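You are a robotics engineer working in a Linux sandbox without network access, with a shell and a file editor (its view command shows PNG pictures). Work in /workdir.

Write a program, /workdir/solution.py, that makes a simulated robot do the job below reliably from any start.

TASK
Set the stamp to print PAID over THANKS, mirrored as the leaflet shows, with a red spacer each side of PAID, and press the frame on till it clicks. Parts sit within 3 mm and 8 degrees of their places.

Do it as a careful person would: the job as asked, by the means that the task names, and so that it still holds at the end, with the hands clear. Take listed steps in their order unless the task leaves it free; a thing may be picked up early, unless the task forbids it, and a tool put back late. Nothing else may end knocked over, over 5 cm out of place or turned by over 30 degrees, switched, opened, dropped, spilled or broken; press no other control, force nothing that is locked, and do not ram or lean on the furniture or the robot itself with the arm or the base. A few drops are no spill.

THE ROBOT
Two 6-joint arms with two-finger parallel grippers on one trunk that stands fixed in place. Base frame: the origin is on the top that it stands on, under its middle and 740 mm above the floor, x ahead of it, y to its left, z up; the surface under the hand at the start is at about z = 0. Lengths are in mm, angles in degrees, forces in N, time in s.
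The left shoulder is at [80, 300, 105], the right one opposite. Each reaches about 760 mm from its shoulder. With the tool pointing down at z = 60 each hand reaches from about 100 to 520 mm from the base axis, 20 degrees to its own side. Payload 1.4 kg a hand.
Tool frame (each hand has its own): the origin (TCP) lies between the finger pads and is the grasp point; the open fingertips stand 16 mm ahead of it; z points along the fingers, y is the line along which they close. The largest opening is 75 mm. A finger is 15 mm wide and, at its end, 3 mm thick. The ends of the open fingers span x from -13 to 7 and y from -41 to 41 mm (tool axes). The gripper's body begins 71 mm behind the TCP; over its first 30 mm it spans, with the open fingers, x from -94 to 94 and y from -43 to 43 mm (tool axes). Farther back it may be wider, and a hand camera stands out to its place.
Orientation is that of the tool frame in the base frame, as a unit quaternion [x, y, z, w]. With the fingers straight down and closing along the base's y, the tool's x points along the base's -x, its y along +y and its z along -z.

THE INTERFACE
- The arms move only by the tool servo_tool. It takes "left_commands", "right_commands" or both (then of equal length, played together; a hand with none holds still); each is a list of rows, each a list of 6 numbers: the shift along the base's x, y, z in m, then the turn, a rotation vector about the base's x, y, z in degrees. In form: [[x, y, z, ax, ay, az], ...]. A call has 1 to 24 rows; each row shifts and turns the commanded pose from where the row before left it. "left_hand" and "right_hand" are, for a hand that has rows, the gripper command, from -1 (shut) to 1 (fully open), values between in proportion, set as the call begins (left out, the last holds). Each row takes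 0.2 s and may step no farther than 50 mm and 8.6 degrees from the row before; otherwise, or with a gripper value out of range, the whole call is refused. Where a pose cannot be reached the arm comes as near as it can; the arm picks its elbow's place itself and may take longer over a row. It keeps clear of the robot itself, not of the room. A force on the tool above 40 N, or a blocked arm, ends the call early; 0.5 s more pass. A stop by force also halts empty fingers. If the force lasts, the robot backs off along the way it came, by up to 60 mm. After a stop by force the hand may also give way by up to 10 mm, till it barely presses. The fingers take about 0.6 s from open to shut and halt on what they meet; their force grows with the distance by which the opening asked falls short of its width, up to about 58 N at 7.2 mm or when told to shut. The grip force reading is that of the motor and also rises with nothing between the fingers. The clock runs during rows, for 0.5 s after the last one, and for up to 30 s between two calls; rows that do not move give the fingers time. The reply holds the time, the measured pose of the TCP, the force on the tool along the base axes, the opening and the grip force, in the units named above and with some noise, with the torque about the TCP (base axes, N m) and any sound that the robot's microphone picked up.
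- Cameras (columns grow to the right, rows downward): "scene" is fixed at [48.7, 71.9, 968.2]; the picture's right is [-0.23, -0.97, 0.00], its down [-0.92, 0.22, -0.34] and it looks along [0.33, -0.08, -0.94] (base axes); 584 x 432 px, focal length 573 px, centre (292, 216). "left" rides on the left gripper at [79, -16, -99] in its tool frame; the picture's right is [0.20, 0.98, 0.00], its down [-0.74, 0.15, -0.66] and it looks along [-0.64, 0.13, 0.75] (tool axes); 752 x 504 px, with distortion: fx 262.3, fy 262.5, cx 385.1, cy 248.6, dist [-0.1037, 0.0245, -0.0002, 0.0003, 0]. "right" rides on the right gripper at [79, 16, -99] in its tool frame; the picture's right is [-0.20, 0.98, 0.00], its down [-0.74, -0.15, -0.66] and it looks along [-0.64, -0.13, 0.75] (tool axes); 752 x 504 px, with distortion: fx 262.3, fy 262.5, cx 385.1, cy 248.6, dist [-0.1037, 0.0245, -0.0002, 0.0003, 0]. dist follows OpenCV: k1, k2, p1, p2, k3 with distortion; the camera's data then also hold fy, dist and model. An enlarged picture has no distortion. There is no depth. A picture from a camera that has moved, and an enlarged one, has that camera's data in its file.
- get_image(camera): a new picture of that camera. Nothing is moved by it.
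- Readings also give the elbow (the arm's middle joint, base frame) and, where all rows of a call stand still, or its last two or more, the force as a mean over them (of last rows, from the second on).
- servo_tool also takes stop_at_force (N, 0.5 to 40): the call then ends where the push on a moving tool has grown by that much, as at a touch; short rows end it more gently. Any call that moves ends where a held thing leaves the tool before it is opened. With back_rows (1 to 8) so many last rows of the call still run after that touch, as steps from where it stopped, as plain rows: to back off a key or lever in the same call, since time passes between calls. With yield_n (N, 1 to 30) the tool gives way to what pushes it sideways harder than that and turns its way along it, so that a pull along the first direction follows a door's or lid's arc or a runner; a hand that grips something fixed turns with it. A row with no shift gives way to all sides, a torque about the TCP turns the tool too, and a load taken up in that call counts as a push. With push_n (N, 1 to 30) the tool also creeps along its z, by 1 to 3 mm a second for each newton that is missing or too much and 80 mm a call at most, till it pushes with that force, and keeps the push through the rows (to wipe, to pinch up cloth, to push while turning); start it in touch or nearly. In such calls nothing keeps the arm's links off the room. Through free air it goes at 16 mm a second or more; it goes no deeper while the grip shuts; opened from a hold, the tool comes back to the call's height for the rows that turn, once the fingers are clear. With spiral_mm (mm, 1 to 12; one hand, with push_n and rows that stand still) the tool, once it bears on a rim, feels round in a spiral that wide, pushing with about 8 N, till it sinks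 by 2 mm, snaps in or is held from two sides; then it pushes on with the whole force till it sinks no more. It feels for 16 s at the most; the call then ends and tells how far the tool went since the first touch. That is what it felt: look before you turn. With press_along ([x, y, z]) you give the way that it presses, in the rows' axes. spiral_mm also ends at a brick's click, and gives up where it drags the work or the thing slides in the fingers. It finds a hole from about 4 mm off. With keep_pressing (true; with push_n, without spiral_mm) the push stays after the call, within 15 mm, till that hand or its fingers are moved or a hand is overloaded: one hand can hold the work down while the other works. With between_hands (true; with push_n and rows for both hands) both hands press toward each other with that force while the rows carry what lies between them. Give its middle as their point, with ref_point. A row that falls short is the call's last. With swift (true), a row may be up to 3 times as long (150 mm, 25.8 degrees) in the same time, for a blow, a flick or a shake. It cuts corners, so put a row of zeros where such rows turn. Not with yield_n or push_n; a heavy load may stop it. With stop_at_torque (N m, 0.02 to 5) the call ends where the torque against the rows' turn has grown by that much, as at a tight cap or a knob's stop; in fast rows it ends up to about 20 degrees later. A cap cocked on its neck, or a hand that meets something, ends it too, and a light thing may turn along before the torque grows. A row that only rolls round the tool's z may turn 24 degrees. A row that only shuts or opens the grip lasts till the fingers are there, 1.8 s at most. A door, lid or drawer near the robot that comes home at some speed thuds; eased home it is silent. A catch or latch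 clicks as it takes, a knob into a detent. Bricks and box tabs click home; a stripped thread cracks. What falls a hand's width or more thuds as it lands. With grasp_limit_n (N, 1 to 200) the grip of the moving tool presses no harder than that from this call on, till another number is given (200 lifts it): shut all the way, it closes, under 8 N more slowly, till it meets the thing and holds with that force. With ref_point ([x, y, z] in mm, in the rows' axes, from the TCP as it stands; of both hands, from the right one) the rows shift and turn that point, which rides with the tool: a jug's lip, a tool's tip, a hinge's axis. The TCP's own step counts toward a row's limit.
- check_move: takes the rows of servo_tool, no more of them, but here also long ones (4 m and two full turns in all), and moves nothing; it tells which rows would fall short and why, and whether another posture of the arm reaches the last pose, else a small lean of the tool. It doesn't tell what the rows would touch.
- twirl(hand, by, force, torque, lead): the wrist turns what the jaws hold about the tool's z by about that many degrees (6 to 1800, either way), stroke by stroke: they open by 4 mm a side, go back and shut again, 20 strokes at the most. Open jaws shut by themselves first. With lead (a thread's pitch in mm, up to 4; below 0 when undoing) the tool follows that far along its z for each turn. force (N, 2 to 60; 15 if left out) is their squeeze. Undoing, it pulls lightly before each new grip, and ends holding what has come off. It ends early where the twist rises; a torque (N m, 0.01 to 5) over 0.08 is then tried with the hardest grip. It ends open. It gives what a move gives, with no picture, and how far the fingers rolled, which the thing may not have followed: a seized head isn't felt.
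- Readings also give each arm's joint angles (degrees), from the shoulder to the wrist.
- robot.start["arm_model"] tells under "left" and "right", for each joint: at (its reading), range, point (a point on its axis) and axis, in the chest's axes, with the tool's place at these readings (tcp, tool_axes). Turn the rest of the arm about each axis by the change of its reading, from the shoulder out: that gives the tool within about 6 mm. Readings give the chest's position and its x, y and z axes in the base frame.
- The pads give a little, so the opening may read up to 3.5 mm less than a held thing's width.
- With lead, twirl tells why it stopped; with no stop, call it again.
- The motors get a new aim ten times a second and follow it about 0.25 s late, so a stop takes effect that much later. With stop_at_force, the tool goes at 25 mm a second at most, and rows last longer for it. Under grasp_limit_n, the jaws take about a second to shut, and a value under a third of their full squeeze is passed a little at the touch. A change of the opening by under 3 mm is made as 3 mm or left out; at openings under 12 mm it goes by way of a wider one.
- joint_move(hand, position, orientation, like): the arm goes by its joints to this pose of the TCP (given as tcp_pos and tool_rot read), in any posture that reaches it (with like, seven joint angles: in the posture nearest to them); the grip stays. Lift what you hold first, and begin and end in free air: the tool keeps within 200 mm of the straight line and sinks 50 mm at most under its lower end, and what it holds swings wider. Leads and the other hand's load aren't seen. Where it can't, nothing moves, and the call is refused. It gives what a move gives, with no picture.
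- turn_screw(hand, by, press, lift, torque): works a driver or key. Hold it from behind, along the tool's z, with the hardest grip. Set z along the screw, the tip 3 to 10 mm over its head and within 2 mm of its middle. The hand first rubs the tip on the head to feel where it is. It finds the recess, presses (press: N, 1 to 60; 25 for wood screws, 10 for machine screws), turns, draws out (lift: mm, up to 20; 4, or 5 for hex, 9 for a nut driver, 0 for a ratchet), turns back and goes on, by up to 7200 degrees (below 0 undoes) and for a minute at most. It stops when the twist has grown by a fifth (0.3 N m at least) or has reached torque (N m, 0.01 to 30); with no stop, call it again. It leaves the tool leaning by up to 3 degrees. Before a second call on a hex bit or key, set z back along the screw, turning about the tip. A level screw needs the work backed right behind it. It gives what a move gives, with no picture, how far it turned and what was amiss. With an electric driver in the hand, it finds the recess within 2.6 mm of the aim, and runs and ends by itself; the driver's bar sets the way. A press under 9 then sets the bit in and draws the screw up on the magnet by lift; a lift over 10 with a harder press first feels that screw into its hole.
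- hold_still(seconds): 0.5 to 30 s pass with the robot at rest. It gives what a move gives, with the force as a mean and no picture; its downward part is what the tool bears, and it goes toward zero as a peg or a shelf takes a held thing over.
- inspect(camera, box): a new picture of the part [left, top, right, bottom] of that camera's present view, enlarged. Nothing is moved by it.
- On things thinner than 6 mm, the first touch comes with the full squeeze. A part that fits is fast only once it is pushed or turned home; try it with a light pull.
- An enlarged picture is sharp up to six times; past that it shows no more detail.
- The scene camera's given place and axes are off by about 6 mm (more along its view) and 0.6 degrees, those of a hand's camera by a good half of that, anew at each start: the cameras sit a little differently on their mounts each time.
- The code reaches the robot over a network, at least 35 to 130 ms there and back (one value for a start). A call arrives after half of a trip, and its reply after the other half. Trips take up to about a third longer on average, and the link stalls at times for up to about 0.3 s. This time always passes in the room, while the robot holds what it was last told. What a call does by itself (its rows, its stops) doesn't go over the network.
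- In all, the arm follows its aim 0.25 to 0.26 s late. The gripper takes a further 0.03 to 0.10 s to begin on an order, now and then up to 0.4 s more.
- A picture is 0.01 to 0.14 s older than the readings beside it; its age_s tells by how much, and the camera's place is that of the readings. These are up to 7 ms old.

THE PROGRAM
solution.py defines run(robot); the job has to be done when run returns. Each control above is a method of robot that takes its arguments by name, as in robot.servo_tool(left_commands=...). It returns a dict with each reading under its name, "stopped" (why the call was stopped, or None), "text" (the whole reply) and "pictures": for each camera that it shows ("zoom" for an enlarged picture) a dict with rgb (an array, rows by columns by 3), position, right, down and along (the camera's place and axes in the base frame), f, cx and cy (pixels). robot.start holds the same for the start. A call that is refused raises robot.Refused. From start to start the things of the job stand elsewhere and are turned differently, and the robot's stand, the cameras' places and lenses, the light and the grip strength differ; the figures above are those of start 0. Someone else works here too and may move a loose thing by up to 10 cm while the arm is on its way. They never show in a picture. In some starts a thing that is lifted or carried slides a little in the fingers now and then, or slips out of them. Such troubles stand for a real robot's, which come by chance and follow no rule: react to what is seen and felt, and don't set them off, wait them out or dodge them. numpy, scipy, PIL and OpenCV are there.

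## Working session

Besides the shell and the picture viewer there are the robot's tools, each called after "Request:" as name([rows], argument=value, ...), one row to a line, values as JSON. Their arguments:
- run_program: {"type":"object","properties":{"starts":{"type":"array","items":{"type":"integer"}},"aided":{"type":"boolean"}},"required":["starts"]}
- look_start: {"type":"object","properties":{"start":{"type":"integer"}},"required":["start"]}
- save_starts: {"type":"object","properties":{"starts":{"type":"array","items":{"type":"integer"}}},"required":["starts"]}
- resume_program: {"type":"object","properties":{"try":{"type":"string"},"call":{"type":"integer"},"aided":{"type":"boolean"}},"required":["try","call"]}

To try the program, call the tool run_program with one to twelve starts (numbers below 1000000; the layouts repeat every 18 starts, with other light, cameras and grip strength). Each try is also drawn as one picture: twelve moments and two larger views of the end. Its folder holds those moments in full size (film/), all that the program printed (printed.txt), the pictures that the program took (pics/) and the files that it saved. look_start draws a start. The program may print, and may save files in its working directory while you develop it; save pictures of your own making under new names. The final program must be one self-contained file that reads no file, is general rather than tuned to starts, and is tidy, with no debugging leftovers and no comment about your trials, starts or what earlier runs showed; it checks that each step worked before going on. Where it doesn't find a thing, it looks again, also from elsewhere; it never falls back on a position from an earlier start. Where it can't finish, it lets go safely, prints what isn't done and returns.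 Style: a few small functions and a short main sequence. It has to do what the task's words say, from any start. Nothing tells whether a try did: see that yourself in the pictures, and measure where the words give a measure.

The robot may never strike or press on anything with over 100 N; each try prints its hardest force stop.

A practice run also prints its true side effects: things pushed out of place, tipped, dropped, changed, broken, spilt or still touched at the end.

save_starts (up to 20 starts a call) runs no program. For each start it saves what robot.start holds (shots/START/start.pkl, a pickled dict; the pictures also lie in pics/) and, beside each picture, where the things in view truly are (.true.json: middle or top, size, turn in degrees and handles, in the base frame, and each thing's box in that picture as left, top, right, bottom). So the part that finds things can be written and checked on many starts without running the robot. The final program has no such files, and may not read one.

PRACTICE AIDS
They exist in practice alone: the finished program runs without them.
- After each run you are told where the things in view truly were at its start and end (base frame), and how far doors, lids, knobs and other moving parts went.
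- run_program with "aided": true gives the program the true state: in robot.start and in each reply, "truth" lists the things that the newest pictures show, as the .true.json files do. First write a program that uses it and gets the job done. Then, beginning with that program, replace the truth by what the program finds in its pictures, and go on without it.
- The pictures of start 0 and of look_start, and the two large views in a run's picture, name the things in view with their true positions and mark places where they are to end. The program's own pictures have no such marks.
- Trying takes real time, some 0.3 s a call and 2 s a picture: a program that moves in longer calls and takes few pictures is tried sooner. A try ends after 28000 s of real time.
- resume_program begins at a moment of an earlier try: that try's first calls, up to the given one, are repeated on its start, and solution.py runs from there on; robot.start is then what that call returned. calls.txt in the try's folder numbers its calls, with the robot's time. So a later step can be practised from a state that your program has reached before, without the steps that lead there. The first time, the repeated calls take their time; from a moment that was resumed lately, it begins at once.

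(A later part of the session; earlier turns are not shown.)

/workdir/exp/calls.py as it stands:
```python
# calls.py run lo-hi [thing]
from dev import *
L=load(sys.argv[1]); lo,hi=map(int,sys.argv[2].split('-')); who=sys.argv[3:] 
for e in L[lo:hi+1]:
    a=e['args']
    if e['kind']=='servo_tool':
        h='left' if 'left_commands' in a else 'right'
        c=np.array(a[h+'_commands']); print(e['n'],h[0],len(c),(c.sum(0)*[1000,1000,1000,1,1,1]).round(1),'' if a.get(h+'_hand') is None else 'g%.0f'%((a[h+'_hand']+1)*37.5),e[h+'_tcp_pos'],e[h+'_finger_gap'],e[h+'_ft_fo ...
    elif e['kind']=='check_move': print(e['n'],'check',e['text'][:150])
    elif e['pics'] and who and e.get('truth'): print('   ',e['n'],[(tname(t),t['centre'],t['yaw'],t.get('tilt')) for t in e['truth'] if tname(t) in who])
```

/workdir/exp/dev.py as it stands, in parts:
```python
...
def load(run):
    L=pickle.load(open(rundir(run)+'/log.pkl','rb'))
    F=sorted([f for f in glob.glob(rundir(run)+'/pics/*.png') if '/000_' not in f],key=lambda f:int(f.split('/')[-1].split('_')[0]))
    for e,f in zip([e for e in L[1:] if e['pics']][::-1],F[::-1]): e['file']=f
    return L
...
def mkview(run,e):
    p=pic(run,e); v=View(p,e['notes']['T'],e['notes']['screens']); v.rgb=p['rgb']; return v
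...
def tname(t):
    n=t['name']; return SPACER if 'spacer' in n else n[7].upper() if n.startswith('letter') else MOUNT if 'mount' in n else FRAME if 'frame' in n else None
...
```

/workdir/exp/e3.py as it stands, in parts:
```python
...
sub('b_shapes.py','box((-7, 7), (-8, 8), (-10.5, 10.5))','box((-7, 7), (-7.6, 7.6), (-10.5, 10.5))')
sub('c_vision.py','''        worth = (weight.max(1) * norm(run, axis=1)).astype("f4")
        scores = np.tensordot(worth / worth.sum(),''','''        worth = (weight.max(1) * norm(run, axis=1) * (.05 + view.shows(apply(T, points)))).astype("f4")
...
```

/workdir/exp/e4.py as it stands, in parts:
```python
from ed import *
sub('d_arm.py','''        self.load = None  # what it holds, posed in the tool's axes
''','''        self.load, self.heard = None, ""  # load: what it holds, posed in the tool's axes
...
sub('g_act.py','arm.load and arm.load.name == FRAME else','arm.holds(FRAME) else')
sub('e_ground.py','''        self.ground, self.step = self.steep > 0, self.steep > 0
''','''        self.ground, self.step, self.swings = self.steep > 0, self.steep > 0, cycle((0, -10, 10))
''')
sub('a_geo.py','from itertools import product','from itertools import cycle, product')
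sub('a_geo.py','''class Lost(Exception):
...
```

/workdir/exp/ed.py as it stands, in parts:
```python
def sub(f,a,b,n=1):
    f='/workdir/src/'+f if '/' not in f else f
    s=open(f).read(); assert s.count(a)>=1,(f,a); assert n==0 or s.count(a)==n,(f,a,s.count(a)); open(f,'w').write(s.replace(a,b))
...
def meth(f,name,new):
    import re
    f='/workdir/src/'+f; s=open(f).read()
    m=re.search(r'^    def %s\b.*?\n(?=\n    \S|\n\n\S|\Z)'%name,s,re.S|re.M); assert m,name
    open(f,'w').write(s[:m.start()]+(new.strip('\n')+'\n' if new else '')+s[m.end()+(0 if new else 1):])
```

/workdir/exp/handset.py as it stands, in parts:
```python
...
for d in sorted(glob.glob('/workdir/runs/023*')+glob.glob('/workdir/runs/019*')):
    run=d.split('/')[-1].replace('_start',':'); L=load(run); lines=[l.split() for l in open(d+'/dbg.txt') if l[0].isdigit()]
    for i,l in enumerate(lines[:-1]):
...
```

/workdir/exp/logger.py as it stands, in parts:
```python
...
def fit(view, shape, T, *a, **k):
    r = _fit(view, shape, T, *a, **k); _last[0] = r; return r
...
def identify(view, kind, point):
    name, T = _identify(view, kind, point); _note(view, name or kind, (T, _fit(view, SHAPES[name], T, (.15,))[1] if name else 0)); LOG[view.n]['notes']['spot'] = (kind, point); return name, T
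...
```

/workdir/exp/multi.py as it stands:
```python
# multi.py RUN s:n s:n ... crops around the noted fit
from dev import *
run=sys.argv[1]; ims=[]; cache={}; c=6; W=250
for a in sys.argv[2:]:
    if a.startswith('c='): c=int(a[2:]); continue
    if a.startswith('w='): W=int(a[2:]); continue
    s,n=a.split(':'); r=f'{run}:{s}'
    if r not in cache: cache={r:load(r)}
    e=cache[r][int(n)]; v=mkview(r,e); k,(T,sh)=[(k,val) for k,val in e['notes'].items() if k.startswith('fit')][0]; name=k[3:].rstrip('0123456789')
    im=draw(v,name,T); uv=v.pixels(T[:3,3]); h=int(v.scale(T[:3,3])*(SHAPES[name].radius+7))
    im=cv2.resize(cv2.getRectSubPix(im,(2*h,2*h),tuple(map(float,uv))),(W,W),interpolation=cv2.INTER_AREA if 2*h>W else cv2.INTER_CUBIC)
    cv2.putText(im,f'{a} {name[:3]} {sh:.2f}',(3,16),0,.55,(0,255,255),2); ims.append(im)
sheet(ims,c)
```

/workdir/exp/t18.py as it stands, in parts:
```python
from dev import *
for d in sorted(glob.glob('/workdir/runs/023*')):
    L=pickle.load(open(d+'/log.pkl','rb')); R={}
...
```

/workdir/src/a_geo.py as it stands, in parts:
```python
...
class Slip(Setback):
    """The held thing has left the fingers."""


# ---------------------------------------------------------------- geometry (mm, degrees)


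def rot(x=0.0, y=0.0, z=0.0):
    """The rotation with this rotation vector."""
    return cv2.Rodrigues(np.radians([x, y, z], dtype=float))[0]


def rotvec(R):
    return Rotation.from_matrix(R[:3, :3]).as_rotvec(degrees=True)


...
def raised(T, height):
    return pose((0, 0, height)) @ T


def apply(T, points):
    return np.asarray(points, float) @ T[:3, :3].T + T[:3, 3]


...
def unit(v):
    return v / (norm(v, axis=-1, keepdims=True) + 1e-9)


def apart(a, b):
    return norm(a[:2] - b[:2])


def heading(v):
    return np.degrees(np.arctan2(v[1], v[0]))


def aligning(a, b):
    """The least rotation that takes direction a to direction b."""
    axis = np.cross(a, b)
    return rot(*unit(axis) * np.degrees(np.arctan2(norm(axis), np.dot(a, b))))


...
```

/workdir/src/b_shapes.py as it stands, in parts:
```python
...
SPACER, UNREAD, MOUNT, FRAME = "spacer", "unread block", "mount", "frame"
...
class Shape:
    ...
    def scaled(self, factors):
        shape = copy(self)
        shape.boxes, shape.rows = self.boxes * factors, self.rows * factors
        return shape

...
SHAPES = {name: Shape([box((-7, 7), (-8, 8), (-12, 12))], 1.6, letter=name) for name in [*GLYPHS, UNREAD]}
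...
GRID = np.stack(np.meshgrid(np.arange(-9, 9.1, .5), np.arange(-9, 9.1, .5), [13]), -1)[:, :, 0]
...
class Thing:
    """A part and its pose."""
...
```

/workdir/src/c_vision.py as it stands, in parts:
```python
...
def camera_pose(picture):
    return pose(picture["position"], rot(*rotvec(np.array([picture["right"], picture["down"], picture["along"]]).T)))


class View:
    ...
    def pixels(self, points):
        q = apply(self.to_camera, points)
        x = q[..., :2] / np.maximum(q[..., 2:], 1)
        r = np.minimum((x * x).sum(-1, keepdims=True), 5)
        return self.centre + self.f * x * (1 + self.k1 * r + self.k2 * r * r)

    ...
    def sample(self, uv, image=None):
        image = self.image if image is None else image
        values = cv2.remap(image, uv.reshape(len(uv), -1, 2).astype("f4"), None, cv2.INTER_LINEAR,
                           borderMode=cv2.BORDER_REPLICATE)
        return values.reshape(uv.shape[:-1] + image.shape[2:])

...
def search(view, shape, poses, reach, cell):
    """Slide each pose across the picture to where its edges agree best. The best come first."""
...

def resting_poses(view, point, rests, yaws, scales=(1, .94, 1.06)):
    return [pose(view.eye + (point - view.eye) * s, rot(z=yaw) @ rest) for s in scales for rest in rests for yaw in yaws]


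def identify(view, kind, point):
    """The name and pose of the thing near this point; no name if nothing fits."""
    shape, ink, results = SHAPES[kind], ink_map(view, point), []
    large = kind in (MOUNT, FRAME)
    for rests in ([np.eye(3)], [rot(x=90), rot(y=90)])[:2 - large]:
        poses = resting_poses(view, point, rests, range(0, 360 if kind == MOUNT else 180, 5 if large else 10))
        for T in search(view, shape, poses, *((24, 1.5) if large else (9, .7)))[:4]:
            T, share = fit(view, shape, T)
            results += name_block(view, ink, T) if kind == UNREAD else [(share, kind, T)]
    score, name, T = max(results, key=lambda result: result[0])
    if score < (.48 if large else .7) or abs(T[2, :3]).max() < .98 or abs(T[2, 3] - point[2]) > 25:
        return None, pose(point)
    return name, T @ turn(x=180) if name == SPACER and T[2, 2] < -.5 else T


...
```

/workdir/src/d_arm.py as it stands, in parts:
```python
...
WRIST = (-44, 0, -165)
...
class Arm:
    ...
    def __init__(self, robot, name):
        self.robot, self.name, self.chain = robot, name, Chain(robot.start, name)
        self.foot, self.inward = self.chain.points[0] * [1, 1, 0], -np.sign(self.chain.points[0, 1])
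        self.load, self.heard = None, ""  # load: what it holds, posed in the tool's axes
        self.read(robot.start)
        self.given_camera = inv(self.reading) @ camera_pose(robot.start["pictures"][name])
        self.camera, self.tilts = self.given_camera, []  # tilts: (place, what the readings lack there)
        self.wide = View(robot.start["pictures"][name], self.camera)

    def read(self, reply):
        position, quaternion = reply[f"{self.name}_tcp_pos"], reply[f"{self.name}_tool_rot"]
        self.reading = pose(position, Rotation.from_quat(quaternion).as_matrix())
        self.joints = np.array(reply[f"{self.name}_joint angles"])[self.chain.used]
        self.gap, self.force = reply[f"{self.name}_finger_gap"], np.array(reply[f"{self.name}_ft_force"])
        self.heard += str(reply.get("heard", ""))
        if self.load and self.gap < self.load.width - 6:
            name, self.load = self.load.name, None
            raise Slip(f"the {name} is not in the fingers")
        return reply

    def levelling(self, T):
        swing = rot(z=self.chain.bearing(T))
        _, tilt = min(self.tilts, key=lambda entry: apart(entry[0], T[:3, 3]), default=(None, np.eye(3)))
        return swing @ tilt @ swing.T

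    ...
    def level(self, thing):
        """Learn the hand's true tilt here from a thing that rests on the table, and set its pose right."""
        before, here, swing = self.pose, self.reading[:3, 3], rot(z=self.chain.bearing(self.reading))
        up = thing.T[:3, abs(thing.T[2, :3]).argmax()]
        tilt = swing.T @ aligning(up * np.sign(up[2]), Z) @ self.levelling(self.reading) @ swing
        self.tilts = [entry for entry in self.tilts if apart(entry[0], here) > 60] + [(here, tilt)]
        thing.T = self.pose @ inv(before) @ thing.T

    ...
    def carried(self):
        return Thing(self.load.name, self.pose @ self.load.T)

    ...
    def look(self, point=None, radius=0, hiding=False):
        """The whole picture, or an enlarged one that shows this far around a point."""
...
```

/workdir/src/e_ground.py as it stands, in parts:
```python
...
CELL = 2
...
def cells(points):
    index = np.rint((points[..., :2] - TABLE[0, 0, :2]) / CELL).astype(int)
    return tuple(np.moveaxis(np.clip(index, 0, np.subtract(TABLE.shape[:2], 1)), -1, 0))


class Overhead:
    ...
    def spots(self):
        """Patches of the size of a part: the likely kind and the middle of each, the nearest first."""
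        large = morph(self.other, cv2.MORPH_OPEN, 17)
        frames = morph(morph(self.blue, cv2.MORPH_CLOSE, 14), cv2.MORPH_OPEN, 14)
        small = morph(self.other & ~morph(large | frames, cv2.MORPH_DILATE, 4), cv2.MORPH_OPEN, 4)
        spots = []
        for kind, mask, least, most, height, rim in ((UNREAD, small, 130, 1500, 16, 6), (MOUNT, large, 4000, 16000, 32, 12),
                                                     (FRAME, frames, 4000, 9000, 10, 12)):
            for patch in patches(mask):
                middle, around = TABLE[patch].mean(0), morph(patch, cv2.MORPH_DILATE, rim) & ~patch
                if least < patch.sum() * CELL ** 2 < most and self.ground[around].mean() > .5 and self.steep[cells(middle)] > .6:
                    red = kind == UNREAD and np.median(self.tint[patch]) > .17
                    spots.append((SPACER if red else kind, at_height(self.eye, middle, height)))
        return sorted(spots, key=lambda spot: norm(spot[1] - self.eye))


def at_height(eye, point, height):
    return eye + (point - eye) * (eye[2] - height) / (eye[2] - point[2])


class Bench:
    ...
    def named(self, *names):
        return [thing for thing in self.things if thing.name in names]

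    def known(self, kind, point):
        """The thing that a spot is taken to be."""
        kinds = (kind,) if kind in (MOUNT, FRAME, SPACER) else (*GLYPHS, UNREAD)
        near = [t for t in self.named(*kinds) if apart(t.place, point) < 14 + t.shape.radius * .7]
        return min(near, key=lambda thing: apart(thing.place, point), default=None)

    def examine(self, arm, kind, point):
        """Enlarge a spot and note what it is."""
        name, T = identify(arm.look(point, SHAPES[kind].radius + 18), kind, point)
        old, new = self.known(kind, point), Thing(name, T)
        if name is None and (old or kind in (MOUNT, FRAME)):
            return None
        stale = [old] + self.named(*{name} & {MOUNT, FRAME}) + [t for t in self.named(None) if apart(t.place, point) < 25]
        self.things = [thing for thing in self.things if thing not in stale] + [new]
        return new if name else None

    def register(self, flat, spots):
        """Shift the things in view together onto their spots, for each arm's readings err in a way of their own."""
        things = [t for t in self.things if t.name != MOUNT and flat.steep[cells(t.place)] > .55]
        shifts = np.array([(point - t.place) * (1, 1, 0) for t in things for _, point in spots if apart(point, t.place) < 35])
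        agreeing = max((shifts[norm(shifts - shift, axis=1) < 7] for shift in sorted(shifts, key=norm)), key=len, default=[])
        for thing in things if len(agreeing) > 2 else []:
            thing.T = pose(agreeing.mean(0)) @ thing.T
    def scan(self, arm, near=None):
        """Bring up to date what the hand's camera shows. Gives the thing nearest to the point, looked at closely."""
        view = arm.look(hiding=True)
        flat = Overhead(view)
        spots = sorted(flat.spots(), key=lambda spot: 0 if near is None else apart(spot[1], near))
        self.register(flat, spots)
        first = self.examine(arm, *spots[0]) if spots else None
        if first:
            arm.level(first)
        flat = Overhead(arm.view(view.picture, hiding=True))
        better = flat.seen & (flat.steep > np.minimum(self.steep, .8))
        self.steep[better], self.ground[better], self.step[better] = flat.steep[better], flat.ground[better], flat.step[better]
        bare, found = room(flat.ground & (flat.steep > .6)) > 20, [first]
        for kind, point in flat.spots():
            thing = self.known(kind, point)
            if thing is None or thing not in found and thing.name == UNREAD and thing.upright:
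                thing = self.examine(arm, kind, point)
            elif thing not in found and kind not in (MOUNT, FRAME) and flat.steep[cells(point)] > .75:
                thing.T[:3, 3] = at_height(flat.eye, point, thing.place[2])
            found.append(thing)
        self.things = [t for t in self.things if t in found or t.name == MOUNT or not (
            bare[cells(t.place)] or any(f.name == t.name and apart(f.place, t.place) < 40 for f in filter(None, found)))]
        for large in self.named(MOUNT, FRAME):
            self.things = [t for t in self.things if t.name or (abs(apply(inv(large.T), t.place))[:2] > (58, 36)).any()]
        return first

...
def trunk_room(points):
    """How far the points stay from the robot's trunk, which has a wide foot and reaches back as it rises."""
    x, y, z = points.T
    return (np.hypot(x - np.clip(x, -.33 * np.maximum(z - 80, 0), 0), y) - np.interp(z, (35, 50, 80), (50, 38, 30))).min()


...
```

View /workdir/pics/m.png

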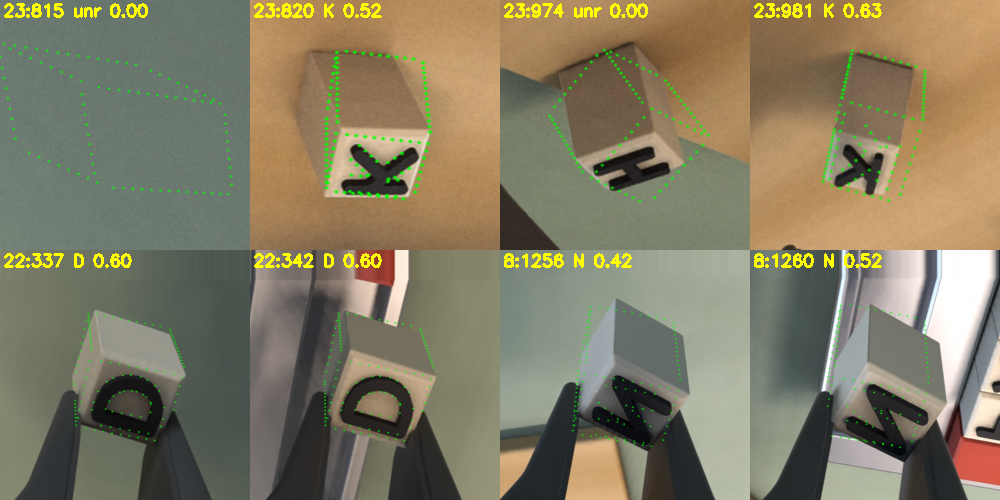

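```bash
cd /workdir/exp; cat > t19.py <<'E'
from dev import *
run=sys.argv[1]; L=load(run); out=[]
for e in L:
    nt=e.get('notes',{})
    if 'spot' not in nt or nt['arm']!=sys.argv[2]: continue
    kind,p=nt['spot']; k,(T0,sh)=[(k,v) for k,v in nt.items() if k.startswith('fit')][0]
    if not [t for t in e['truth'] if tname(t) and apart(np.array(t['centre']),p)<30]: continue
    v=mkview(run,e); name,T=identify(v,kind,p); C=camera_pose(v.picture)
    foot=np.array([60,300 if nt['arm']=='left' else -300,0]); sw=rot(z=heading(apply(nt['tool'],WRIST)-foot))
    def imp(T):
        up=T[:3,abs(T[2,:3]).argmax()]; return rotvec(sw.T@aligning(up*np.sign(up[2]),Z)@v.T[:3,:3]@C[:3,:3].T@sw)[:2]
    print(e['n'],'r%3.0f b%4.0f'%(apart(nt['tool'][:3,3],foot),heading(nt['tool'][:3,3]-foot)),'used',imp(np.eye(4)).round(1),'old',imp(T0).round(1) if sh else None,'new',(name or '-')[:3],imp(T).round(1) if name else None,'z%.0f d%.0f'%(T[2,3],norm(T[:3,3]-v.eye)))
E
python t19.py 23:23 left | head -90
```

```text
75 r301 b -33 used [ 0. -0.] old [2.2 1.3] new unr [0.1 0.6] z8 d212
79 r300 b -62 used [2.2 1.3] old [3.2 6.9] new A [1.2 1.5] z22 d189
91 r151 b -46 used [2.1 1.3] old [-4.9 -0. ] new mou [-4.9 -0. ] z31 d202
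95 r170 b   0 used [-4.9  0.5] old [-0.2  0.9] new mou [-0.2  0.9] z39 d185
101 r184 b -25 used [-4.9  0.5] old [0.4 0.7] new mou [0.4 0.7] z34 d182
108 r183 b -26 used [0.3 0.8] old [1.1 1.4] new mou [1.1 1.4] z34 d193
115 r300 b -57 used [3.1 6.9] old [-0.   0.3] new spa [1.2 1.5] z21 d196
116 r300 b -57 used [-0.   0.3] old [0.9 0.8] new S [1.1 1.2] z23 d224
117 r300 b -57 used [-0.   0.3] old [1.3 0.7] new P [1.1 0.9] z25 d267
118 r300 b -57 used [-0.   0.3] old [0.4 1.1] new D [1.1 1.6] z26 d269
162 r370 b -78 used [-4.5  4.6] old [1.7 2.2] new D [1.  1.4] z34 d184
163 r370 b -78 used [1.6 2.3] old [1.4 2.3] new L [1.1 1.2] z26 d223
164 r370 b -78 used [1.6 2.3] old [0.5 0.2] new T [1.1 1.7] z27 d222
201 r307 b -45 used [2.2 1.3] old [4.6 3.8] new unr [4.1 4.2] z8 d207
220 r223 b  -3 used [-0.2  0.9] old [0.  0.4] new mou [0.1 0.9] z35 d198
242 r224 b  -3 used [0.  0.4] old [0.2 0.5] new unr [0.  1.1] z7 d207
282 r222 b   9 used [ 3.1 -0. ] old [0.8 0.3] new N [-0.2  0.6] z10 d208
326 r391 b -58 used [-4.5  4.6] old [0.3 1.5] new A [1.1 1.6] z25 d188
380 r302 b -23 used [1.7 0.8] old [-1.   0.4] new A [0.5 0.9] z14 d289
384 r299 b -52 used [3.8 4.8] old [0.5 0.5] new A [0.9 1.2] z21 d194
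385 r299 b -52 used [0.5 0.5] old [1.6 1.7] new P [0.9 1. ] z23 d275
389 r172 b -75 used [1.7 0.8] old [1.5 1.6] new mou [1.4 1.5] z37 d214
390 r172 b -75 used [1.5 1.6] old [-0.1  1.7] new S [1.5 0.9] z21 d272
396 r230 b-125 used [1.6 1.6] old [-0.2  3.1] new I [1.1 2.8] z20 d240
397 r230 b-125 used [1.6 1.6] old [1.2 3.2] new T [1.1 2.8] z28 d255
401 r151 b -34 used [1.7 0.8] old [0.8 0.6] new mou [0.6 0.5] z34 d210
402 r151 b -34 used [0.8 0.6] old [0.5 1.2] new N [1.  0.7] z10 d255
406 r168 b  10 used [0.9 0.3] old [0.4 0.9] new N [-0.2  0.4] z10 d226
413 r300 b-132 used [1.6 1.6] old [-2.6  6. ] new I [-4.6  3.6] z22 d195
443 r280 b  -7 used [-1.   0.4] old [0.4 0.6] new N [0.2 0.8] z9 d213
465 r283 b  -2 used [0.4 0.6] old [1.9 0.9] new I [-0.1  0.8] z11 d206
508 r286 b -66 used [0.5 0.5] old [0.5 1. ] new A [1.2 1.4] z21 d194
549 r414 b -72 used [0.2 1.5] old [1.9 2. ] new P [1.3 1.5] z25 d186
551 r414 b -72 used [1.8 2. ] old [0.6 1.7] new I [-2.1  4.2] z18 d291
568 r282 b  -7 used [1.6 1.4] old [0.5 0.7] new N [0.5 0.8] z12 d210
592 r284 b  -7 used [0.5 0.7] old [ 0.2 -0. ] new P [0.3 0.7] z10 d207
673 r403 b -72 used [2. 2.] old [ 2.9 -0.7] new spa [0.9 1.4] z22 d193
725 r300 b -74 used [1.6 0.5] old [1.7 1.1] new S [1.  0.7] z23 d191
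726 r300 b -74 used [1.7 1.1] old [0.6 1.2] new T [0.9 1. ] z24 d198
809 r432 b -77 used [6.1 7.8] old [ 2.8 18.2] new K [1.5 2.4] z30 d189
811 r432 b -77 used [ 3.1 18.1] old None new - None z16 d277
824 r226 b -37 used [1.4 0.9] old [1.9 1.1] new mou [-0.2  0.9] z34 d183
825 r226 b -37 used [1.9 1.2] old [1.3 1.7] new E [0.8 1.2] z15 d293
826 r226 b -37 used [1.9 1.2] old [0.5 0.9] new A [0.6 0.8] z16 d299
833 r413 b -77 used [ 3.1 18.1] old None new - None z16 d201
837 r413 b -77 used [ 3.1 18.1] old None new - None z37 d179
841 r228 b -37 used [1.6 1. ] old [2.  1.1] new mou [-0.   0.9] z34 d180
842 r228 b -37 used [2.  1.1] old [0.6 0.9] new A [0.7 0.7] z16 d297
899 r299 b -43 used [0.5 0.5] old [0.2 0.5] new A [0.8 1.1] z21 d248
903 r299 b -72 used [1.6 0.5] old [1.4 2.2] new T [1.3 1.6] z22 d191
910 r168 b -95 used [1.5 1.6] old [1.6 1.6] new mou [1.6 1.7] z38 d231
920 r151 b -56 used [1.6 1.6] old [1.7 1.4] new mou [0.6 1.1] z35 d222
921 r151 b -56 used [1.7 1.4] old [0.9 1.1] new N [1.4 1.2] z13 d277
925 r168 b -10 used [0.4 0.9] old [0.9 0.3] new mou [1.3 0.5] z33 d206
971 r427 b -77 used [ 3.1 18.1] old [-3.  26.5] new K [ 2.  12.3] z33 d181
972 r427 b -77 used [-2.1 26.6] old None new - None z16 d216
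985 r226 b -36 used [1.6 0.9] old [2.1 1.1] new mou [-0.6  0.7] z33 d183
986 r226 b -36 used [2.1 1.1] old [1.3 1.7] new E [1.3 1.5] z15 d294
993 r406 b -78 used [-2.  26.6] old None new - None z16 d198
1000 r227 b -37 used [1.8 1. ] old [2.1 1.2] new mou [-0.5  0.9] z34 d180
1001 r227 b -37 used [2.1 1.2] old [1.3 1.7] new E [0.9 1.1] z15 d291
1002 r227 b -37 used [2.1 1.2] old [0.4 0.5] new A [0.7 0.8] z16 d297
1056 r299 b -33 used [-1.   0.4] old [-1.  -0.3] new A [0.6 0.8] z25 d266
1060 r300 b -62 used [1.4 2.2] old [1.1 1.9] new T [1.1 1.5] z22 d201
1065 r168 b -84 used [1.6 1.6] old [1.7 1.6] new mou [1.8 1.8] z37 d223
1075 r149 b -46 used [1.7 1.4] old [1.7 1. ] new mou [1.3 1. ] z35 d216
1076 r149 b -46 used [1.7 1. ] old [0.6 1.1] new N [1.2 1. ] z13 d267
1077 r149 b -46 used [1.7 1. ] old [2.1 1.2] new T [0.9 0.9] z18 d267
1081 r170 b  -0 used [0.9 0.3] old [0.  0.5] new mou [-0.   0.8] z32 d213
1087 r422 b -78 used [-2.  26.6] old None new - None z16 d195
1091 r422 b -78 used [-2.  26.6] old None new - None z22 d190
1095 r229 b -36 used [1.6 1. ] old [2.2 1.2] new mou [-0.9  0.7] z34 d179
1096 r229 b -36 used [2.2 1.2] old [0.3 0.5] new A [0.7 0.7] z15 d297
1148 r299 b -23 used [-1.  -0.3] old [-1.5  0.1] new A [0.5 0.8] z25 d288
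1152 r300 b -52 used [1.1 1.9] old [4.5 5.5] new E [0.8 1.4] z19 d236
1157 r171 b -75 used [1.7 1.6] old [1.6 1.5] new mou [1.6 1.6] z37 d215
1166 r150 b -35 used [1.7 1. ] old [0.3 1.1] new N [1.  0.7] z13 d257
1170 r168 b  10 used [0.  0.5] old [0.7 0.6] new N [-0.2  0.5] z10 d225
1177 r435 b -78 used [-2.1 26.6] old None new - None z16 d193
1178 r435 b -78 used [-2.1 26.6] old None new - None z16 d193
1183 r435 b -78 used [-2.1 26.6] old None new - None z24 d190
1187 r225 b -37 used [1.8 1.1] old [2.  1.2] new mou [-0.7 -0.1] z34 d182
1188 r225 b -37 used [2.  1.2] old [0.5 0.7] new A [0.7 0.7] z16 d299
1240 r296 b -10 used [0.4 0. ] old None new - None z16 d207
1241 r296 b -10 used [0.4 0. ] old None new - None z16 d207
1245 r302 b -42 used [4.4 5.6] old [0.4 0.6] new A [1.1 1.1] z10 d249
1250 r300 b -72 used [0.4 0.3] old [2.2 1.5] new T [1.1 1.6] z23 d188
1257 r168 b -95 used [1.6 1.5] old [1.6 1.6] new mou [1.6 1.8] z38 d233
1258 r168 b -95 used [1.6 1.6] old [1.8 2.7] new T [1.6 2.1] z24 d251
1267 r150 b -56 used [1.7 1. ] old [1.7 1.4] new mou [1.  1.3] z35 d221
```

```bash
cd /workdir/exp; python calls.py 23:8 1240-1256 N | cut -c1-200; python calls.py 23:22 322-337 D | cut -c1-200;  python multi.py 23 8:1247 8:1249 8:1251 8:1256 c=4 w=300 2>&1 | tail -1
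```

```text
    1240 [('N', [174.0, 35.0, 13.0], -19.0, 0)]
    1241 [('N', [174.0, 35.0, 13.0], -19.0, 0)]
1242 check every row is in reach
1243 check every row is in reach
1244 check every row is in reach
1245 l 10 [ -1.   34.7 -38.6   0.    0.8  47.5] g27 [179.7, 36.8, 70.6] 27.2 [0.9, 0.0, 0.2]  
    1246 [('N', [174.0, 35.0, 13.0], -19.0, 0)]
1247 l 2 [ -2.1   1.7 -13.3  -1.1   0.1  -0.3]  [177.1, 40.2, 57.2] 27.2 [0.3, 0.0, 0.4]  
    1248 [('N', [174.0, 35.0, 13.0], -19.0, 0)]
1249 l 1 [-0.9 -2.9  0.8  0.4 -0.2 -1.1]  [176.8, 39.1, 59.1] 27.2 [-0.9, 2.2, -0.6]  
    1250 [('N', [174.0, 35.0, 13.0], -19.0, 0)]
1251 l 2 [ -1.3  -1.3 -19.1   0.4   0.2  -0.5]  [175.7, 37.2, 41.5] 27.2 [-0.7, 0.3, 0.8]  
    1252 [('N', [174.0, 35.0, 13.0], -19.0, 0)]
1253 l 1 [ 0.  -0.8 -8.5  0.4  0.3  0.2]  [176.0, 35.8, 32.8] 27.2 [1.0, 0.6, 1.0]  
1254 l 5 [0. 0. 0. 0. 0. 0.] g0 [176.4, 35.3, 33.2] 15.1 [0.3, 1.0, 0.9]  
1255 l 3 [ 0.  0. 55.  0.  0. -0.]  [175.7, 37.0, 84.0] 15.1 [-0.6, 1.6, -1.9]  
    1256 [('N', [167.0, 39.0, 64.0], -40.0, 1)]
    322 [('D', [147.0, 65.0, 13.0], 51.0, 0)]
    323 [('D', [147.0, 65.0, 13.0], 51.0, 0)]
324 check every row is in reach
325 check every row is in reach
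326 check every row is in reach
327 l 24 [-28.8  22.2 -33.6  -6.9  35.1 102.6] g27 [130.8, 65.6, 75.9] 27.0 [0.6, -1.0, 0.8]  
328 l 5 [10.4 -6.6 -8.   2.   4.3 12.3] g27 [141.0, 58.2, 67.4] 27.0 [0.7, 0.2, -0.1]  
    329 [('D', [147.0, 65.0, 13.0], 51.0, 0)]
330 l 1 [ 4.   0.  -5.5  0.2 -1.3 -0.6]  [144.8, 57.7, 63.8] 27.0 [-0.8, 0.8, 0.3]  
    331 [('D', [147.0, 65.0, 13.0], 51.0, 0)]
332 l 2 [  0.5   0.5 -18.6   0.4  -0.3  -0. ]  [145.0, 57.8, 45.4] 27.0 [-0.1, 0.3, -0.8]  
    333 [('D', [147.0, 65.0, 13.0], 51.0, 0)]
334 l 1 [-0.1  0.5 -7.9  0.2 -0.2 -0.1]  [145.0, 58.5, 37.2] 27.0 [0.5, 0.1, 1.0]  
335 l 5 [0. 0. 0. 0. 0. 0.] g0 [145.2, 59.1, 36.8] 14.0 [-0.1, 0.2, 0.3]  
336 l 3 [ 0.  0. 55. -0.  0. -0.]  [144.1, 59.9, 89.2] 14.0 [0.9, -0.2, -1.5]  
    337 [('D', [142.0, 61.0, 65.0], 43.0, 1)]
ValueError: not enough values to unpack (expected 1, got 0)
```

```bash
cd /workdir/exp; python multi.py 23 8:1246 8:1248 8:1250 8:1252 22:329 22:331 22:333 22:337 c=4 w=330 2>&1 | tail -1; cat > t20.py <<'E'
# pre-grasp relative pose vs in-hand pose, all takes
from dev import *
for d in sorted(glob.glob(f'/workdir/runs/{sys.argv[1]}*')):
    L=pickle.load(open(d+'/log.pkl','rb'))
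    for e in L:
        for h in('left','right'):
            if e['kind']=='servo_tool' and e['args'].get(h+'_hand')==-1:
                n=e['n']; pre=[x for x in L[n-4:n] if x['pics']]; post=[x for x in L[n+1:n+4] if x['pics']]
                if not pre or not post: continue
                def rel(x):
                    f=[(k,v) for k,v in x.get('notes',{}).items() if k.startswith('fit')]
                    return (f[-1][0][3:].rstrip('0123456789'),inv(x['notes']['tool'])@f[-1][1][0],f[-1][1][1]) if f else None
                a,b=rel(pre[-1]),rel(post[0])
                if not a or not b or a[0]!=b[0]: continue
                ta=[t for t in pre[-1]['truth'] if tname(t)==a[0]]; tb=[t for t in post[0]['truth'] if tname(t)==a[0]]
                dy=(tb[0]['yaw']-ta[0]['yaw']+180)%360-180 if len(ta)==1==len(tb) and ta[0]['tilt']<10 else None
                if dy is not None and (abs(dy)>3 or len(sys.argv)>2): print(d[-7:],n,h[0],a[0][:3],'pre',a[1][:3,3].round(1),'%.2f'%a[2],'post',b[1][:3,3].round(1),'%.2f'%b[2],'gap',e[h+'_finger_gap'],'dyaw',dy,'lean %.0f'%np.degrees(np.arctan(b[1][0,2]/b[1][2,2])))
E
python t20.py 023
```

```text
start20 354 l D pre [ 5.4  0.3 23.2] 0.79 post [ 3.8  0.4 16.2] 0.78 gap 14.5 dyaw -6.0 lean 3
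start20 397 l I pre [ 4.5 -2.6 29.2] 0.81 post [ 4.7  1.2 18.6] 0.63 gap 14.5 dyaw -7.0 lean 2
start20 574 l P pre [ 1.8  2.1 25.9] 0.68 post [ 3.8  0.4 16. ] 0.75 gap 14.1 dyaw 4.0 lean 2
start22 289 r D pre [ 4.   0.9 25.7] 0.82 post [ 2.8 -0.4 15.1] 0.90 gap 14.2 dyaw 4.0 lean 2
start22 335 l D pre [ 0.7  0.4 25.5] 0.84 post [ 7.9  1.  22.7] 0.60 gap 14.0 dyaw -8.0 lean -11
start23 476 l I pre [ 3.3  0.3 26.7] 0.85 post [ 6.6 -0.3 17.2] 0.71 gap 14.3 dyaw 4.0 lean 1
start25 333 l D pre [ 1.2  0.9 27. ] 0.82 post [ 1.2  0.2 17.1] 0.86 gap 14.4 dyaw -4.0 lean 0
start25 579 l I pre [ 1.9 -0.2 26.6] 0.82 post [ 3.7  0.3 15.6] 0.85 gap 14.4 dyaw -4.0 lean 1
start27 175 l D pre [ 9.   1.5 24.3] 0.70 post [ 4.1  0.5 20.1] 0.78 gap 14.1 dyaw 4.0 lean 14
start30 263 l I pre [ 5.2 -1.3 28.3] 0.76 post [ 3.6  0.9 16.9] 0.77 gap 14.2 dyaw -7.0 lean 1
start30 380 l I pre [ 0.7  0.9 20.3] 0.77 post [ 4.5  0.2 16.6] 0.89 gap 14.2 dyaw -4.0 lean -0
_start8 1254 l N pre [ 3.2 -0.6 25. ] 0.79 post [ 9.5  0.2 17.2] 0.42 gap 15.1 dyaw -21.0 lean -1
```

View /workdir/pics/m.png

```text
The path /workdir/pics/m.png does not exist. Please provide a valid path.
```

```bash
cd /workdir/exp; python multi.py 23 8:1246 8:1248 8:1250 8:1252 22:329 22:331 22:333 22:337 c=4 w=330 2>&1 | tail -1
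```

```text
(no output)
```

View /workdir/pics/m.png

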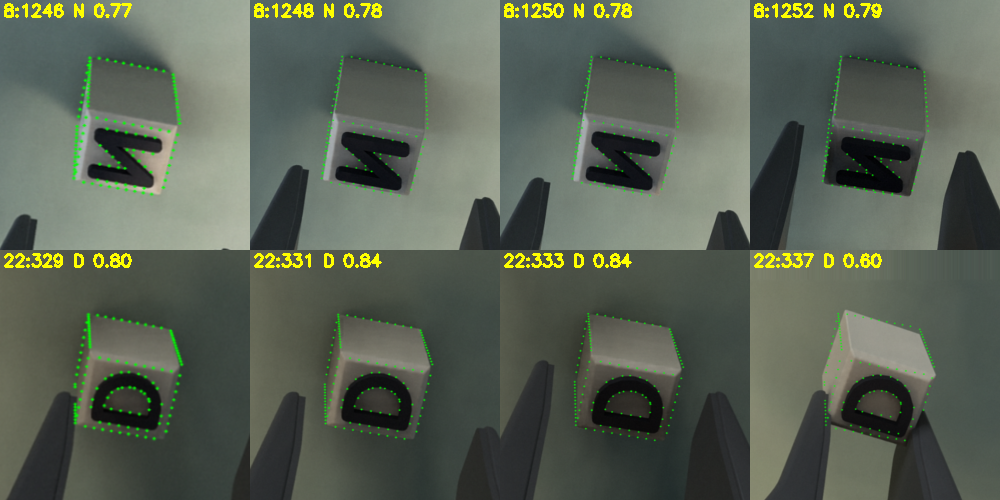

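```bash
cd /workdir/exp; cat > t21.py <<'E'
# in-hand check with squeezed shape: tight share, loose skew
from dev import *
out=[]
for d in sorted(glob.glob(f'/workdir/runs/023*')):
    run=d.split('/')[-1].replace('_start',':'); L=load(run)
    for l in open(d+'/dbg.txt'):
        w=l.split()
        if len(w)>1 and w[1]=='load':
            e=L[int(w[0])]; nt=e['notes']; k,(T,sh)=[(k,v) for k,v in nt.items() if k.startswith('fit')][-1]; name=k[3:].rstrip('0123456789')
            gap=[x for x in L[:e['n']] if x['kind']=='servo_tool'][-1][nt['arm']+'_finger_gap']
            v=mkview(run,e); H=inv(nt['tool'])@T; across=abs(H[1,:3]).round(); wd=SHAPES[name].size@across
            shape=SHAPES[name].scaled(1+across*min(0,(gap+1.1)/wd-1))
            T1=search(v,shape,[T],7,1 if name==FRAME else .7)[0]; T1,s1=fit(v,shape,T1,slack=np.r_[3,3,3,.1+6*across])
            T2,s2=fit(v,shape,T1,slack=(3,3,3,8,8,8)); H2=inv(nt['tool'])@T2; H1=inv(nt['tool'])@T1
            out.append((run,e['n'],name,wd,gap,sh,s1,s2,np.degrees(np.arccos(min(1,abs(H2[1,:3]).max()))),H1[:3,3]))
pickle.dump(out,open('t21.pkl','wb'))
a=np.array([o[3:9] for o in out]); print(len(a)); print(np.percentile(a[:,2:],[1,5,10,25,50,75,90,95],axis=0))
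for o in out:
    if o[6]<.76 or o[8]>3 or o[2]==FRAME: print(o[0],o[1],o[2][:3],'w%d gap %.1f old %.2f tight %.2f loose %.2f skew %.1f'%o[3:9],o[9].round(1))
E
time python t21.py
```

```text
368
[[0.51 0.48 0.64 0.12]
 [0.65 0.68 0.79 0.24]
 [0.72 0.76 0.83 0.36]
 [0.8  0.85 0.88 0.59]
 [0.88 0.9  0.92 1.05]
 [0.91 0.93 0.94 1.79]
 [0.94 0.95 0.95 3.23]
 [0.96 0.96 0.96 4.2 ]]
023:15 351 unr w16 gap 14.4 old 0.58 tight 0.63 loose 0.65 skew 2.5 [-3.3 -0.4 10.9]
023:15 357 unr w16 gap 14.4 old 0.55 tight 0.75 loose 0.86 skew 2.3 [-9.5 -1.1 17.7]
023:15 394 unr w16 gap 14.2 old 0.70 tight 0.69 loose 0.76 skew 2.6 [-2.9  1.6 23.7]
023:15 400 unr w16 gap 13.9 old 0.69 tight 0.70 loose 0.66 skew 3.6 [-2.   1.5 22.3]
023:15 471 unr w16 gap 13.9 old 0.86 tight 0.85 loose 0.84 skew 4.5 [-0.7  0.3 20.3]
023:20 279 unr w14 gap 12.4 old 0.62 tight 0.61 loose 0.74 skew 1.6 [-0.2 -0.  17.3]
023:20 285 unr w14 gap 12.4 old 0.49 tight 0.48 loose 0.57 skew 7.7 [ 2.9  1.3 13.5]
023:20 317 unr w14 gap 12.2 old 0.81 tight 0.74 loose 0.76 skew 1.9 [ 1.7  0.3 15.6]
023:20 399 I w16 gap 14.5 old 0.63 tight 0.61 loose 0.64 skew 1.3 [ 3.3  1.5 20.6]
023:20 404 I w16 gap 14.3 old 0.70 tight 0.69 loose 0.93 skew 3.5 [ 4.8  0.9 18.3]
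023:20 792 unr w16 gap 14.1 old 0.69 tight 0.74 loose 0.80 skew 2.0 [-1.4  0.2 18.6]
023:20 798 unr w16 gap 14.1 old 0.73 tight 0.72 loose 0.83 skew 1.6 [-1.2  0.5 18.3]
023:20 928 unr w24 gap 23.5 old 0.74 tight 0.73 loose 0.87 skew 2.2 [ 4.1 -0.7 12.6]
023:20 937 unr w24 gap 23.5 old 0.77 tight 0.74 loose 0.83 skew 2.3 [ 3.5 -0.9 13.6]
023:22 211 spa w16 gap 14.2 old 0.85 tight 0.84 loose 0.92 skew 3.1 [-0.3  0.  20.1]
023:22 299 D w16 gap 14.4 old 0.65 tight 0.73 loose 0.92 skew 5.7 [ 8.4 -0.4 13.7]
023:22 337 D w16 gap 14.0 old 0.60 tight 0.62 loose 0.92 skew 7.6 [ 9.   0.6 20.6]
023:22 342 D w16 gap 14.0 old 0.60 tight 0.62 loose 0.92 skew 7.3 [ 8.5  0.8 21.9]
023:22 361 D w16 gap 14.0 old 0.65 tight 0.68 loose 0.93 skew 5.6 [ 9.2  0.6 20.5]
023:22 533 A w16 gap 14.0 old 0.88 tight 0.87 loose 0.87 skew 3.5 [ 7.9 -0.3 17.1]
023:22 621 P w16 gap 14.4 old 0.93 tight 0.96 loose 0.89 skew 3.8 [ 0.7 -0.5 18.8]
023:22 887 A w16 gap 14.2 old 0.83 tight 0.85 loose 0.85 skew 3.5 [ 1.8  0.2 18.8]
023:23 181 D w16 gap 14.0 old 0.91 tight 0.93 loose 0.90 skew 4.0 [ 1.2  0.1 19.2]
023:23 215 unr w14 gap 12.2 old 0.76 tight 0.72 loose 0.76 skew 1.6 [ 3.1  0.1 12.7]
023:23 478 I w16 gap 14.3 old 0.71 tight 0.71 loose 0.94 skew 5.4 [ 6.1 -0.2 18. ]
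023:23 740 S w16 gap 14.3 old 0.84 tight 0.90 loose 0.96 skew 3.3 [ 0.5 -0.  21.4]
023:25 252 unr w16 gap 14.1 old 0.75 tight 0.74 loose 0.83 skew 1.6 [ 1.2  0.3 12.8]
023:25 259 unr w16 gap 14.1 old 0.74 tight 0.75 loose 0.83 skew 1.7 [-1.  -0.4 15.5]
023:25 384 unr w16 gap 14.4 old 0.65 tight 0.64 loose 0.75 skew 4.8 [-1.9 -2.3 14.9]
023:25 526 unr w16 gap 14.4 old 0.92 tight 0.86 loose 0.82 skew 7.9 [ 2.8 -0.2 15. ]
023:25 622 A w16 gap 14.4 old 0.76 tight 0.78 loose 0.94 skew 5.7 [ 7.7  0.1 18. ]
023:25 629 A w16 gap 14.1 old 0.82 tight 0.84 loose 0.90 skew 3.2 [ 7.7 -0.1 17.9]
023:25 1134 unr w16 gap 14.4 old 0.94 tight 0.87 loose 0.87 skew 3.3 [ 2.5 -0.1 17. ]
023:25 1207 unr w16 gap 14.4 old 0.76 tight 0.78 loose 0.90 skew 3.7 [ 1.7 -0.1 13.2]
023:25 1212 unr w16 gap 14.4 old 0.80 tight 0.78 loose 0.91 skew 3.3 [ 1.9 -0.2 12.9]
023:25 1256 unr w14 gap 12.2 old 0.87 tight 0.84 loose 0.82 skew 3.0 [ 4.1  0.  12.7]
023:25 1393 unr w16 gap 14.4 old 0.82 tight 0.76 loose 0.80 skew 3.8 [ 5.4 -1.7  9.2]
023:27 310 A w16 gap 14.5 old 0.72 tight 0.68 loose 0.91 skew 4.6 [ 3.6 -0.1 17.4]
023:27 317 A w16 gap 14.2 old 0.83 tight 0.83 loose 0.91 skew 3.5 [ 4.1 -0.2 16.5]
023:30 269 I w16 gap 14.9 old 0.55 tight 0.57 loose 0.84 skew 13.8 [ 5.7 -1.4 19. ]
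023:30 287 I w16 gap 14.9 old 0.50 tight 0.43 loose 0.86 skew 13.2 [ 7.5 -1.3 16.6]
023:30 323 I w16 gap 14.9 old 0.51 tight 0.49 loose 0.86 skew 11.4 [ 6.3 -1.1 18.5]
023:30 344 I w16 gap 14.5 old 0.54 tight 0.55 loose 0.95 skew 10.4 [ 7.4 -1.2 16.8]
023:30 876 N w16 gap 14.5 old 0.80 tight 0.76 loose 0.90 skew 4.3 [ 5.6  0.3 15.6]
023:30 1007 unr w14 gap 12.2 old 0.66 tight 0.76 loose 0.80 skew 1.2 [ 1.5  0.3 13.3]
023:30 1046 unr w14 gap 12.2 old 0.87 tight 0.71 loose 0.70 skew 2.0 [ 1.2  1.2 20.3]
023:30 1227 fra w58 gap 56.8 old 0.90 tight 0.90 loose 0.91 skew 0.5 [ 2.3 -0.3 13.9]
023:30 1233 fra w58 gap 56.8 old 0.89 tight 0.90 loose 0.90 skew 0.6 [ 2.3 -0.3 14. ]
023:30 1273 fra w58 gap 56.8 old 0.82 tight 0.83 loose 0.83 skew 0.9 [ 4.   0.3 12.2]
023:30 1277 fra w58 gap 56.8 old 0.79 tight 0.79 loose 0.79 skew 0.8 [ 4.1  0.2 12.1]
023:35 323 D w16 gap 14.2 old 0.73 tight 0.74 loose 0.90 skew 2.1 [ 1.9  0.5 17.5]
023:35 510 A w16 gap 17.4 old 0.61 tight 0.61 loose 0.61 skew 1.9 [ 1.4  0.8 19.8]
023:35 546 A w16 gap 16.5 old 0.61 tight 0.62 loose 0.63 skew 0.5 [-1.1  1.4 23.5]
023:6 222 D w16 gap 14.3 old 0.76 tight 0.80 loose 0.87 skew 3.4 [ 4.  -0.1 16.8]
023:8 237 D w14 gap 12.5 old 0.76 tight 0.90 loose 0.88 skew 3.8 [ 1.1 -0.3 15. ]
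023:8 308 D w16 gap 14.1 old 0.61 tight 0.62 loose 0.81 skew 3.4 [ 5.2  0.4 19.9]
023:8 312 D w16 gap 14.1 old 0.67 tight 0.62 loose 0.85 skew 3.3 [ 6.2 -0.3 18.2]
023:8 637 P w16 gap 14.4 old 0.79 tight 0.86 loose 0.76 skew 3.8 [ 2.3  0.5 15.9]
023:8 1111 unr w16 gap 14.1 old 0.72 tight 0.71 loose 0.82 skew 1.7 [ 0.7  0.2 16.5]
023:8 1158 unr w16 gap 14.0 old 0.78 tight 0.78 loose 0.91 skew 3.5 [-1.8  2.5 20.4]
023:8 1256 N w16 gap 15.1 old 0.42 tight 0.47 loose 0.66 skew 16.0 [11.6  0.8 14.3]
023:8 1260 N w16 gap 15.0 old 0.52 tight 0.45 loose 0.61 skew 9.6 [ 7.   5.8 21. ]
023:8 1280 N w16 gap 15.0 old 0.40 tight 0.42 loose 0.80 skew 17.0 [11.6  0.7 15.1]
023:8 1663 fra w58 gap 56.8 old 0.79 tight 0.79 loose 0.79 skew 0.5 [ 4.  -0.4 14.4]
023:8 1669 fra w58 gap 56.8 old 0.78 tight 0.79 loose 0.79 skew 0.4 [ 4.  -0.3 14.3]
023:8 1705 fra w58 gap 56.8 old 0.81 tight 0.82 loose 0.82 skew 0.8 [ 4.1  0.3 12. ]
023:8 1710 fra w58 gap 56.8 old 0.83 tight 0.82 loose 0.82 skew 0.6 [ 4.1  0.2 11.8]
real	0m36.224s
user	0m35.263s
sys	0m1.121s
```

```bash
cd /workdir/exp; cat > e5.py <<'E'
from ed import *
sub('a_geo.py','''    """The held thing has left the fingers."""
''','''    """The held thing has left the fingers."""

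    def __init__(self, thing):
        super().__init__(f"the {thing.name} is not in the fingers")
        self.thing = thing
''')
# vision
sub('c_vision.py','''def resting_poses(''','''def red(view, T):
    return np.median(view.sample(view.pixels(apply(T, GRID[10:-10, 12:-12] - 4 * Z)))[..., 1]) > .6


def resting_poses(''')
sub('c_vision.py','''    if score < (.48 if large else .7) or abs(T[2, :3]).max() < .98 or abs(T[2, 3] - point[2]) > 25:
''','''    resting = abs(T[2, :3]).max() > .98 and abs(T[2, 3] - point[2]) < 27
    if not (resting and (score > .48 if large else score > .7 and red(view, T) == (name == SPACER))):
''')
# arm
sub('d_arm.py','''            name, self.load = self.load.name, None
            raise Slip(f"the {name} is not in the fingers")
''','''            thing, self.load = self.carried(), None
            raise Slip(Thing(thing.name, raised(thing.T, -thing.foot)))
''')
sub('d_arm.py','''        tilt = swing.T @ aligning(up * np.sign(up[2]), Z) @ self.levelling(self.reading) @ swing
''','''        step = rotvec(aligning(up * np.sign(up[2]), Z))
        tilt = swing.T @ rot(*unit(step) * min(norm(step), 3)) @ self.levelling(self.reading) @ swing
''')
sub('d_arm.py','''self.load, self.heard = None, ""  # load: what it holds, posed in the tool's axes
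''','''self.load, self.heard = None, ""  # load: what it holds, posed in the tool's axes
        self.missed = []  # poses that it was sent to in vain
''')
# ground
sub('e_ground.py','''                if least < patch.sum() * CELL ** 2 < most and self.ground[around].mean() > .5 and self.steep[cells(middle)] > .6:
''','''                if (least < patch.sum() * CELL ** 2 < most and self.ground[around].mean() > .5
                        and self.steep[cells(middle)] > .6 and trunk_room(np.linspace(middle, self.eye, 20)) > 10):
''')
sub('e_ground.py','''                    red = kind == UNREAD and np.median(self.tint[patch]) > .17
                    spots.append((SPACER if red else kind, at_height(self.eye, middle, height)))
''','''                    spacer = kind == UNREAD and np.median(self.tint[patch]) > .17
                    spots.append((SPACER if spacer else kind, at_height(self.eye, middle, height)))
''')
meth('e_ground.py','examine','''
    def examine(self, arm, kind, point):
        """Enlarge a spot and note what it is."""
        view = arm.look(point, SHAPES[kind].radius + 18)
        if outline_contrast(view, point) < .35:
            return None
        name, T = identify(view, kind, point)
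        if name is None and kind in (SPACER, UNREAD):
            name, T = identify(view, UNREAD if kind == SPACER else SPACER, point)
        old, new = self.known(name or kind, point), Thing(name, T)
        if name is None and (old or kind in (MOUNT, FRAME)):
            return None
        stale = [old] + self.named(*{name} & {MOUNT, FRAME}) + [t for t in self.named(None) if apart(t.place, point) < 25]
        self.things = [thing for thing in self.things if thing not in stale] + [new]
        return new if name else None
''')
sub('e_ground.py','''            self.things = [t for t in self.things if t.name or (abs(apply(inv(large.T), t.place))[:2] > (58, 36)).any()]
''','''            self.things = [t for t in self.things if t.name in (MOUNT, FRAME) or (
                abs(apply(inv(large.T), t.place))[:2] > ((50, 25) if t.name else (66, 42))).any()]
''')
E
grep -n "grad\|Sobel" reid.py ghosts.py t1[0-6].py | head; cat reid.py
```

```text
# re-identify logged spots; report best share for empty spots and misses
from dev import *
rng=np.random.default_rng(1); rows_=[]
for d in sorted(glob.glob(f'/workdir/runs/{sys.argv[1]}*')):
    run=d.split('/')[-1].replace('_start',':'); L=load(run); C=[]
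    for e in L:
        nt=e.get('notes',{})
        if 'spot' not in nt or nt['spot'][0] in (MOUNT,FRAME): continue
        k,(T,sh)=[(k,v) for k,v in nt.items() if k.startswith('fit')][0]
        C.append((sh==0,e))
    pick=[e for z,e in C if z][:14]+[e for z,e in C if not z][::12][:8]
    for e in pick:
        kind,p=e['notes']['spot']; v=mkview(run,e); name,T=identify(v,kind,p)
        tr=[(apart(np.array(t['centre']),p),tname(t),t['tilt']) for t in e['truth'] if tname(t)]; dist,tn,tilt=min(tr,default=(999,None,0))
        g=np.arange(-14,14.1,1); P=p+g[:,None,None]*v.T[:3,0]+g[None,:,None]*v.T[:3,1]; c=v.sample(v.pixels(P),cv2.GaussianBlur(v.image,(0,0),2)); ed=np.hypot(norm(c[2:,1:-1]-c[:-2,1:-1],axis=2),norm(c[1:-1,2:]-c[1:-1,:-2],axis=2))
        rows_.append((run,e['n'],kind,name,tn if dist<30 else None,np.percentile(ed,95),trunk_room(np.linspace(p,v.eye,20)),p.round()))
pickle.dump(rows_,open('/workdir/pics/reid.pkl','wb'))
ok=[r for r in rows_ if r[3]]; print('named',len(ok),'edge',np.percentile([r[5] for r in ok],[0,2,10,50]),'trunk',np.percentile([r[6] for r in ok],[0,2,10]))
for r in rows_:
    if not r[3] and r[6]>10: print(r[0][4:],r[1],r[2][:3],r[4],'%.2f'%r[5],end=' | ')
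```

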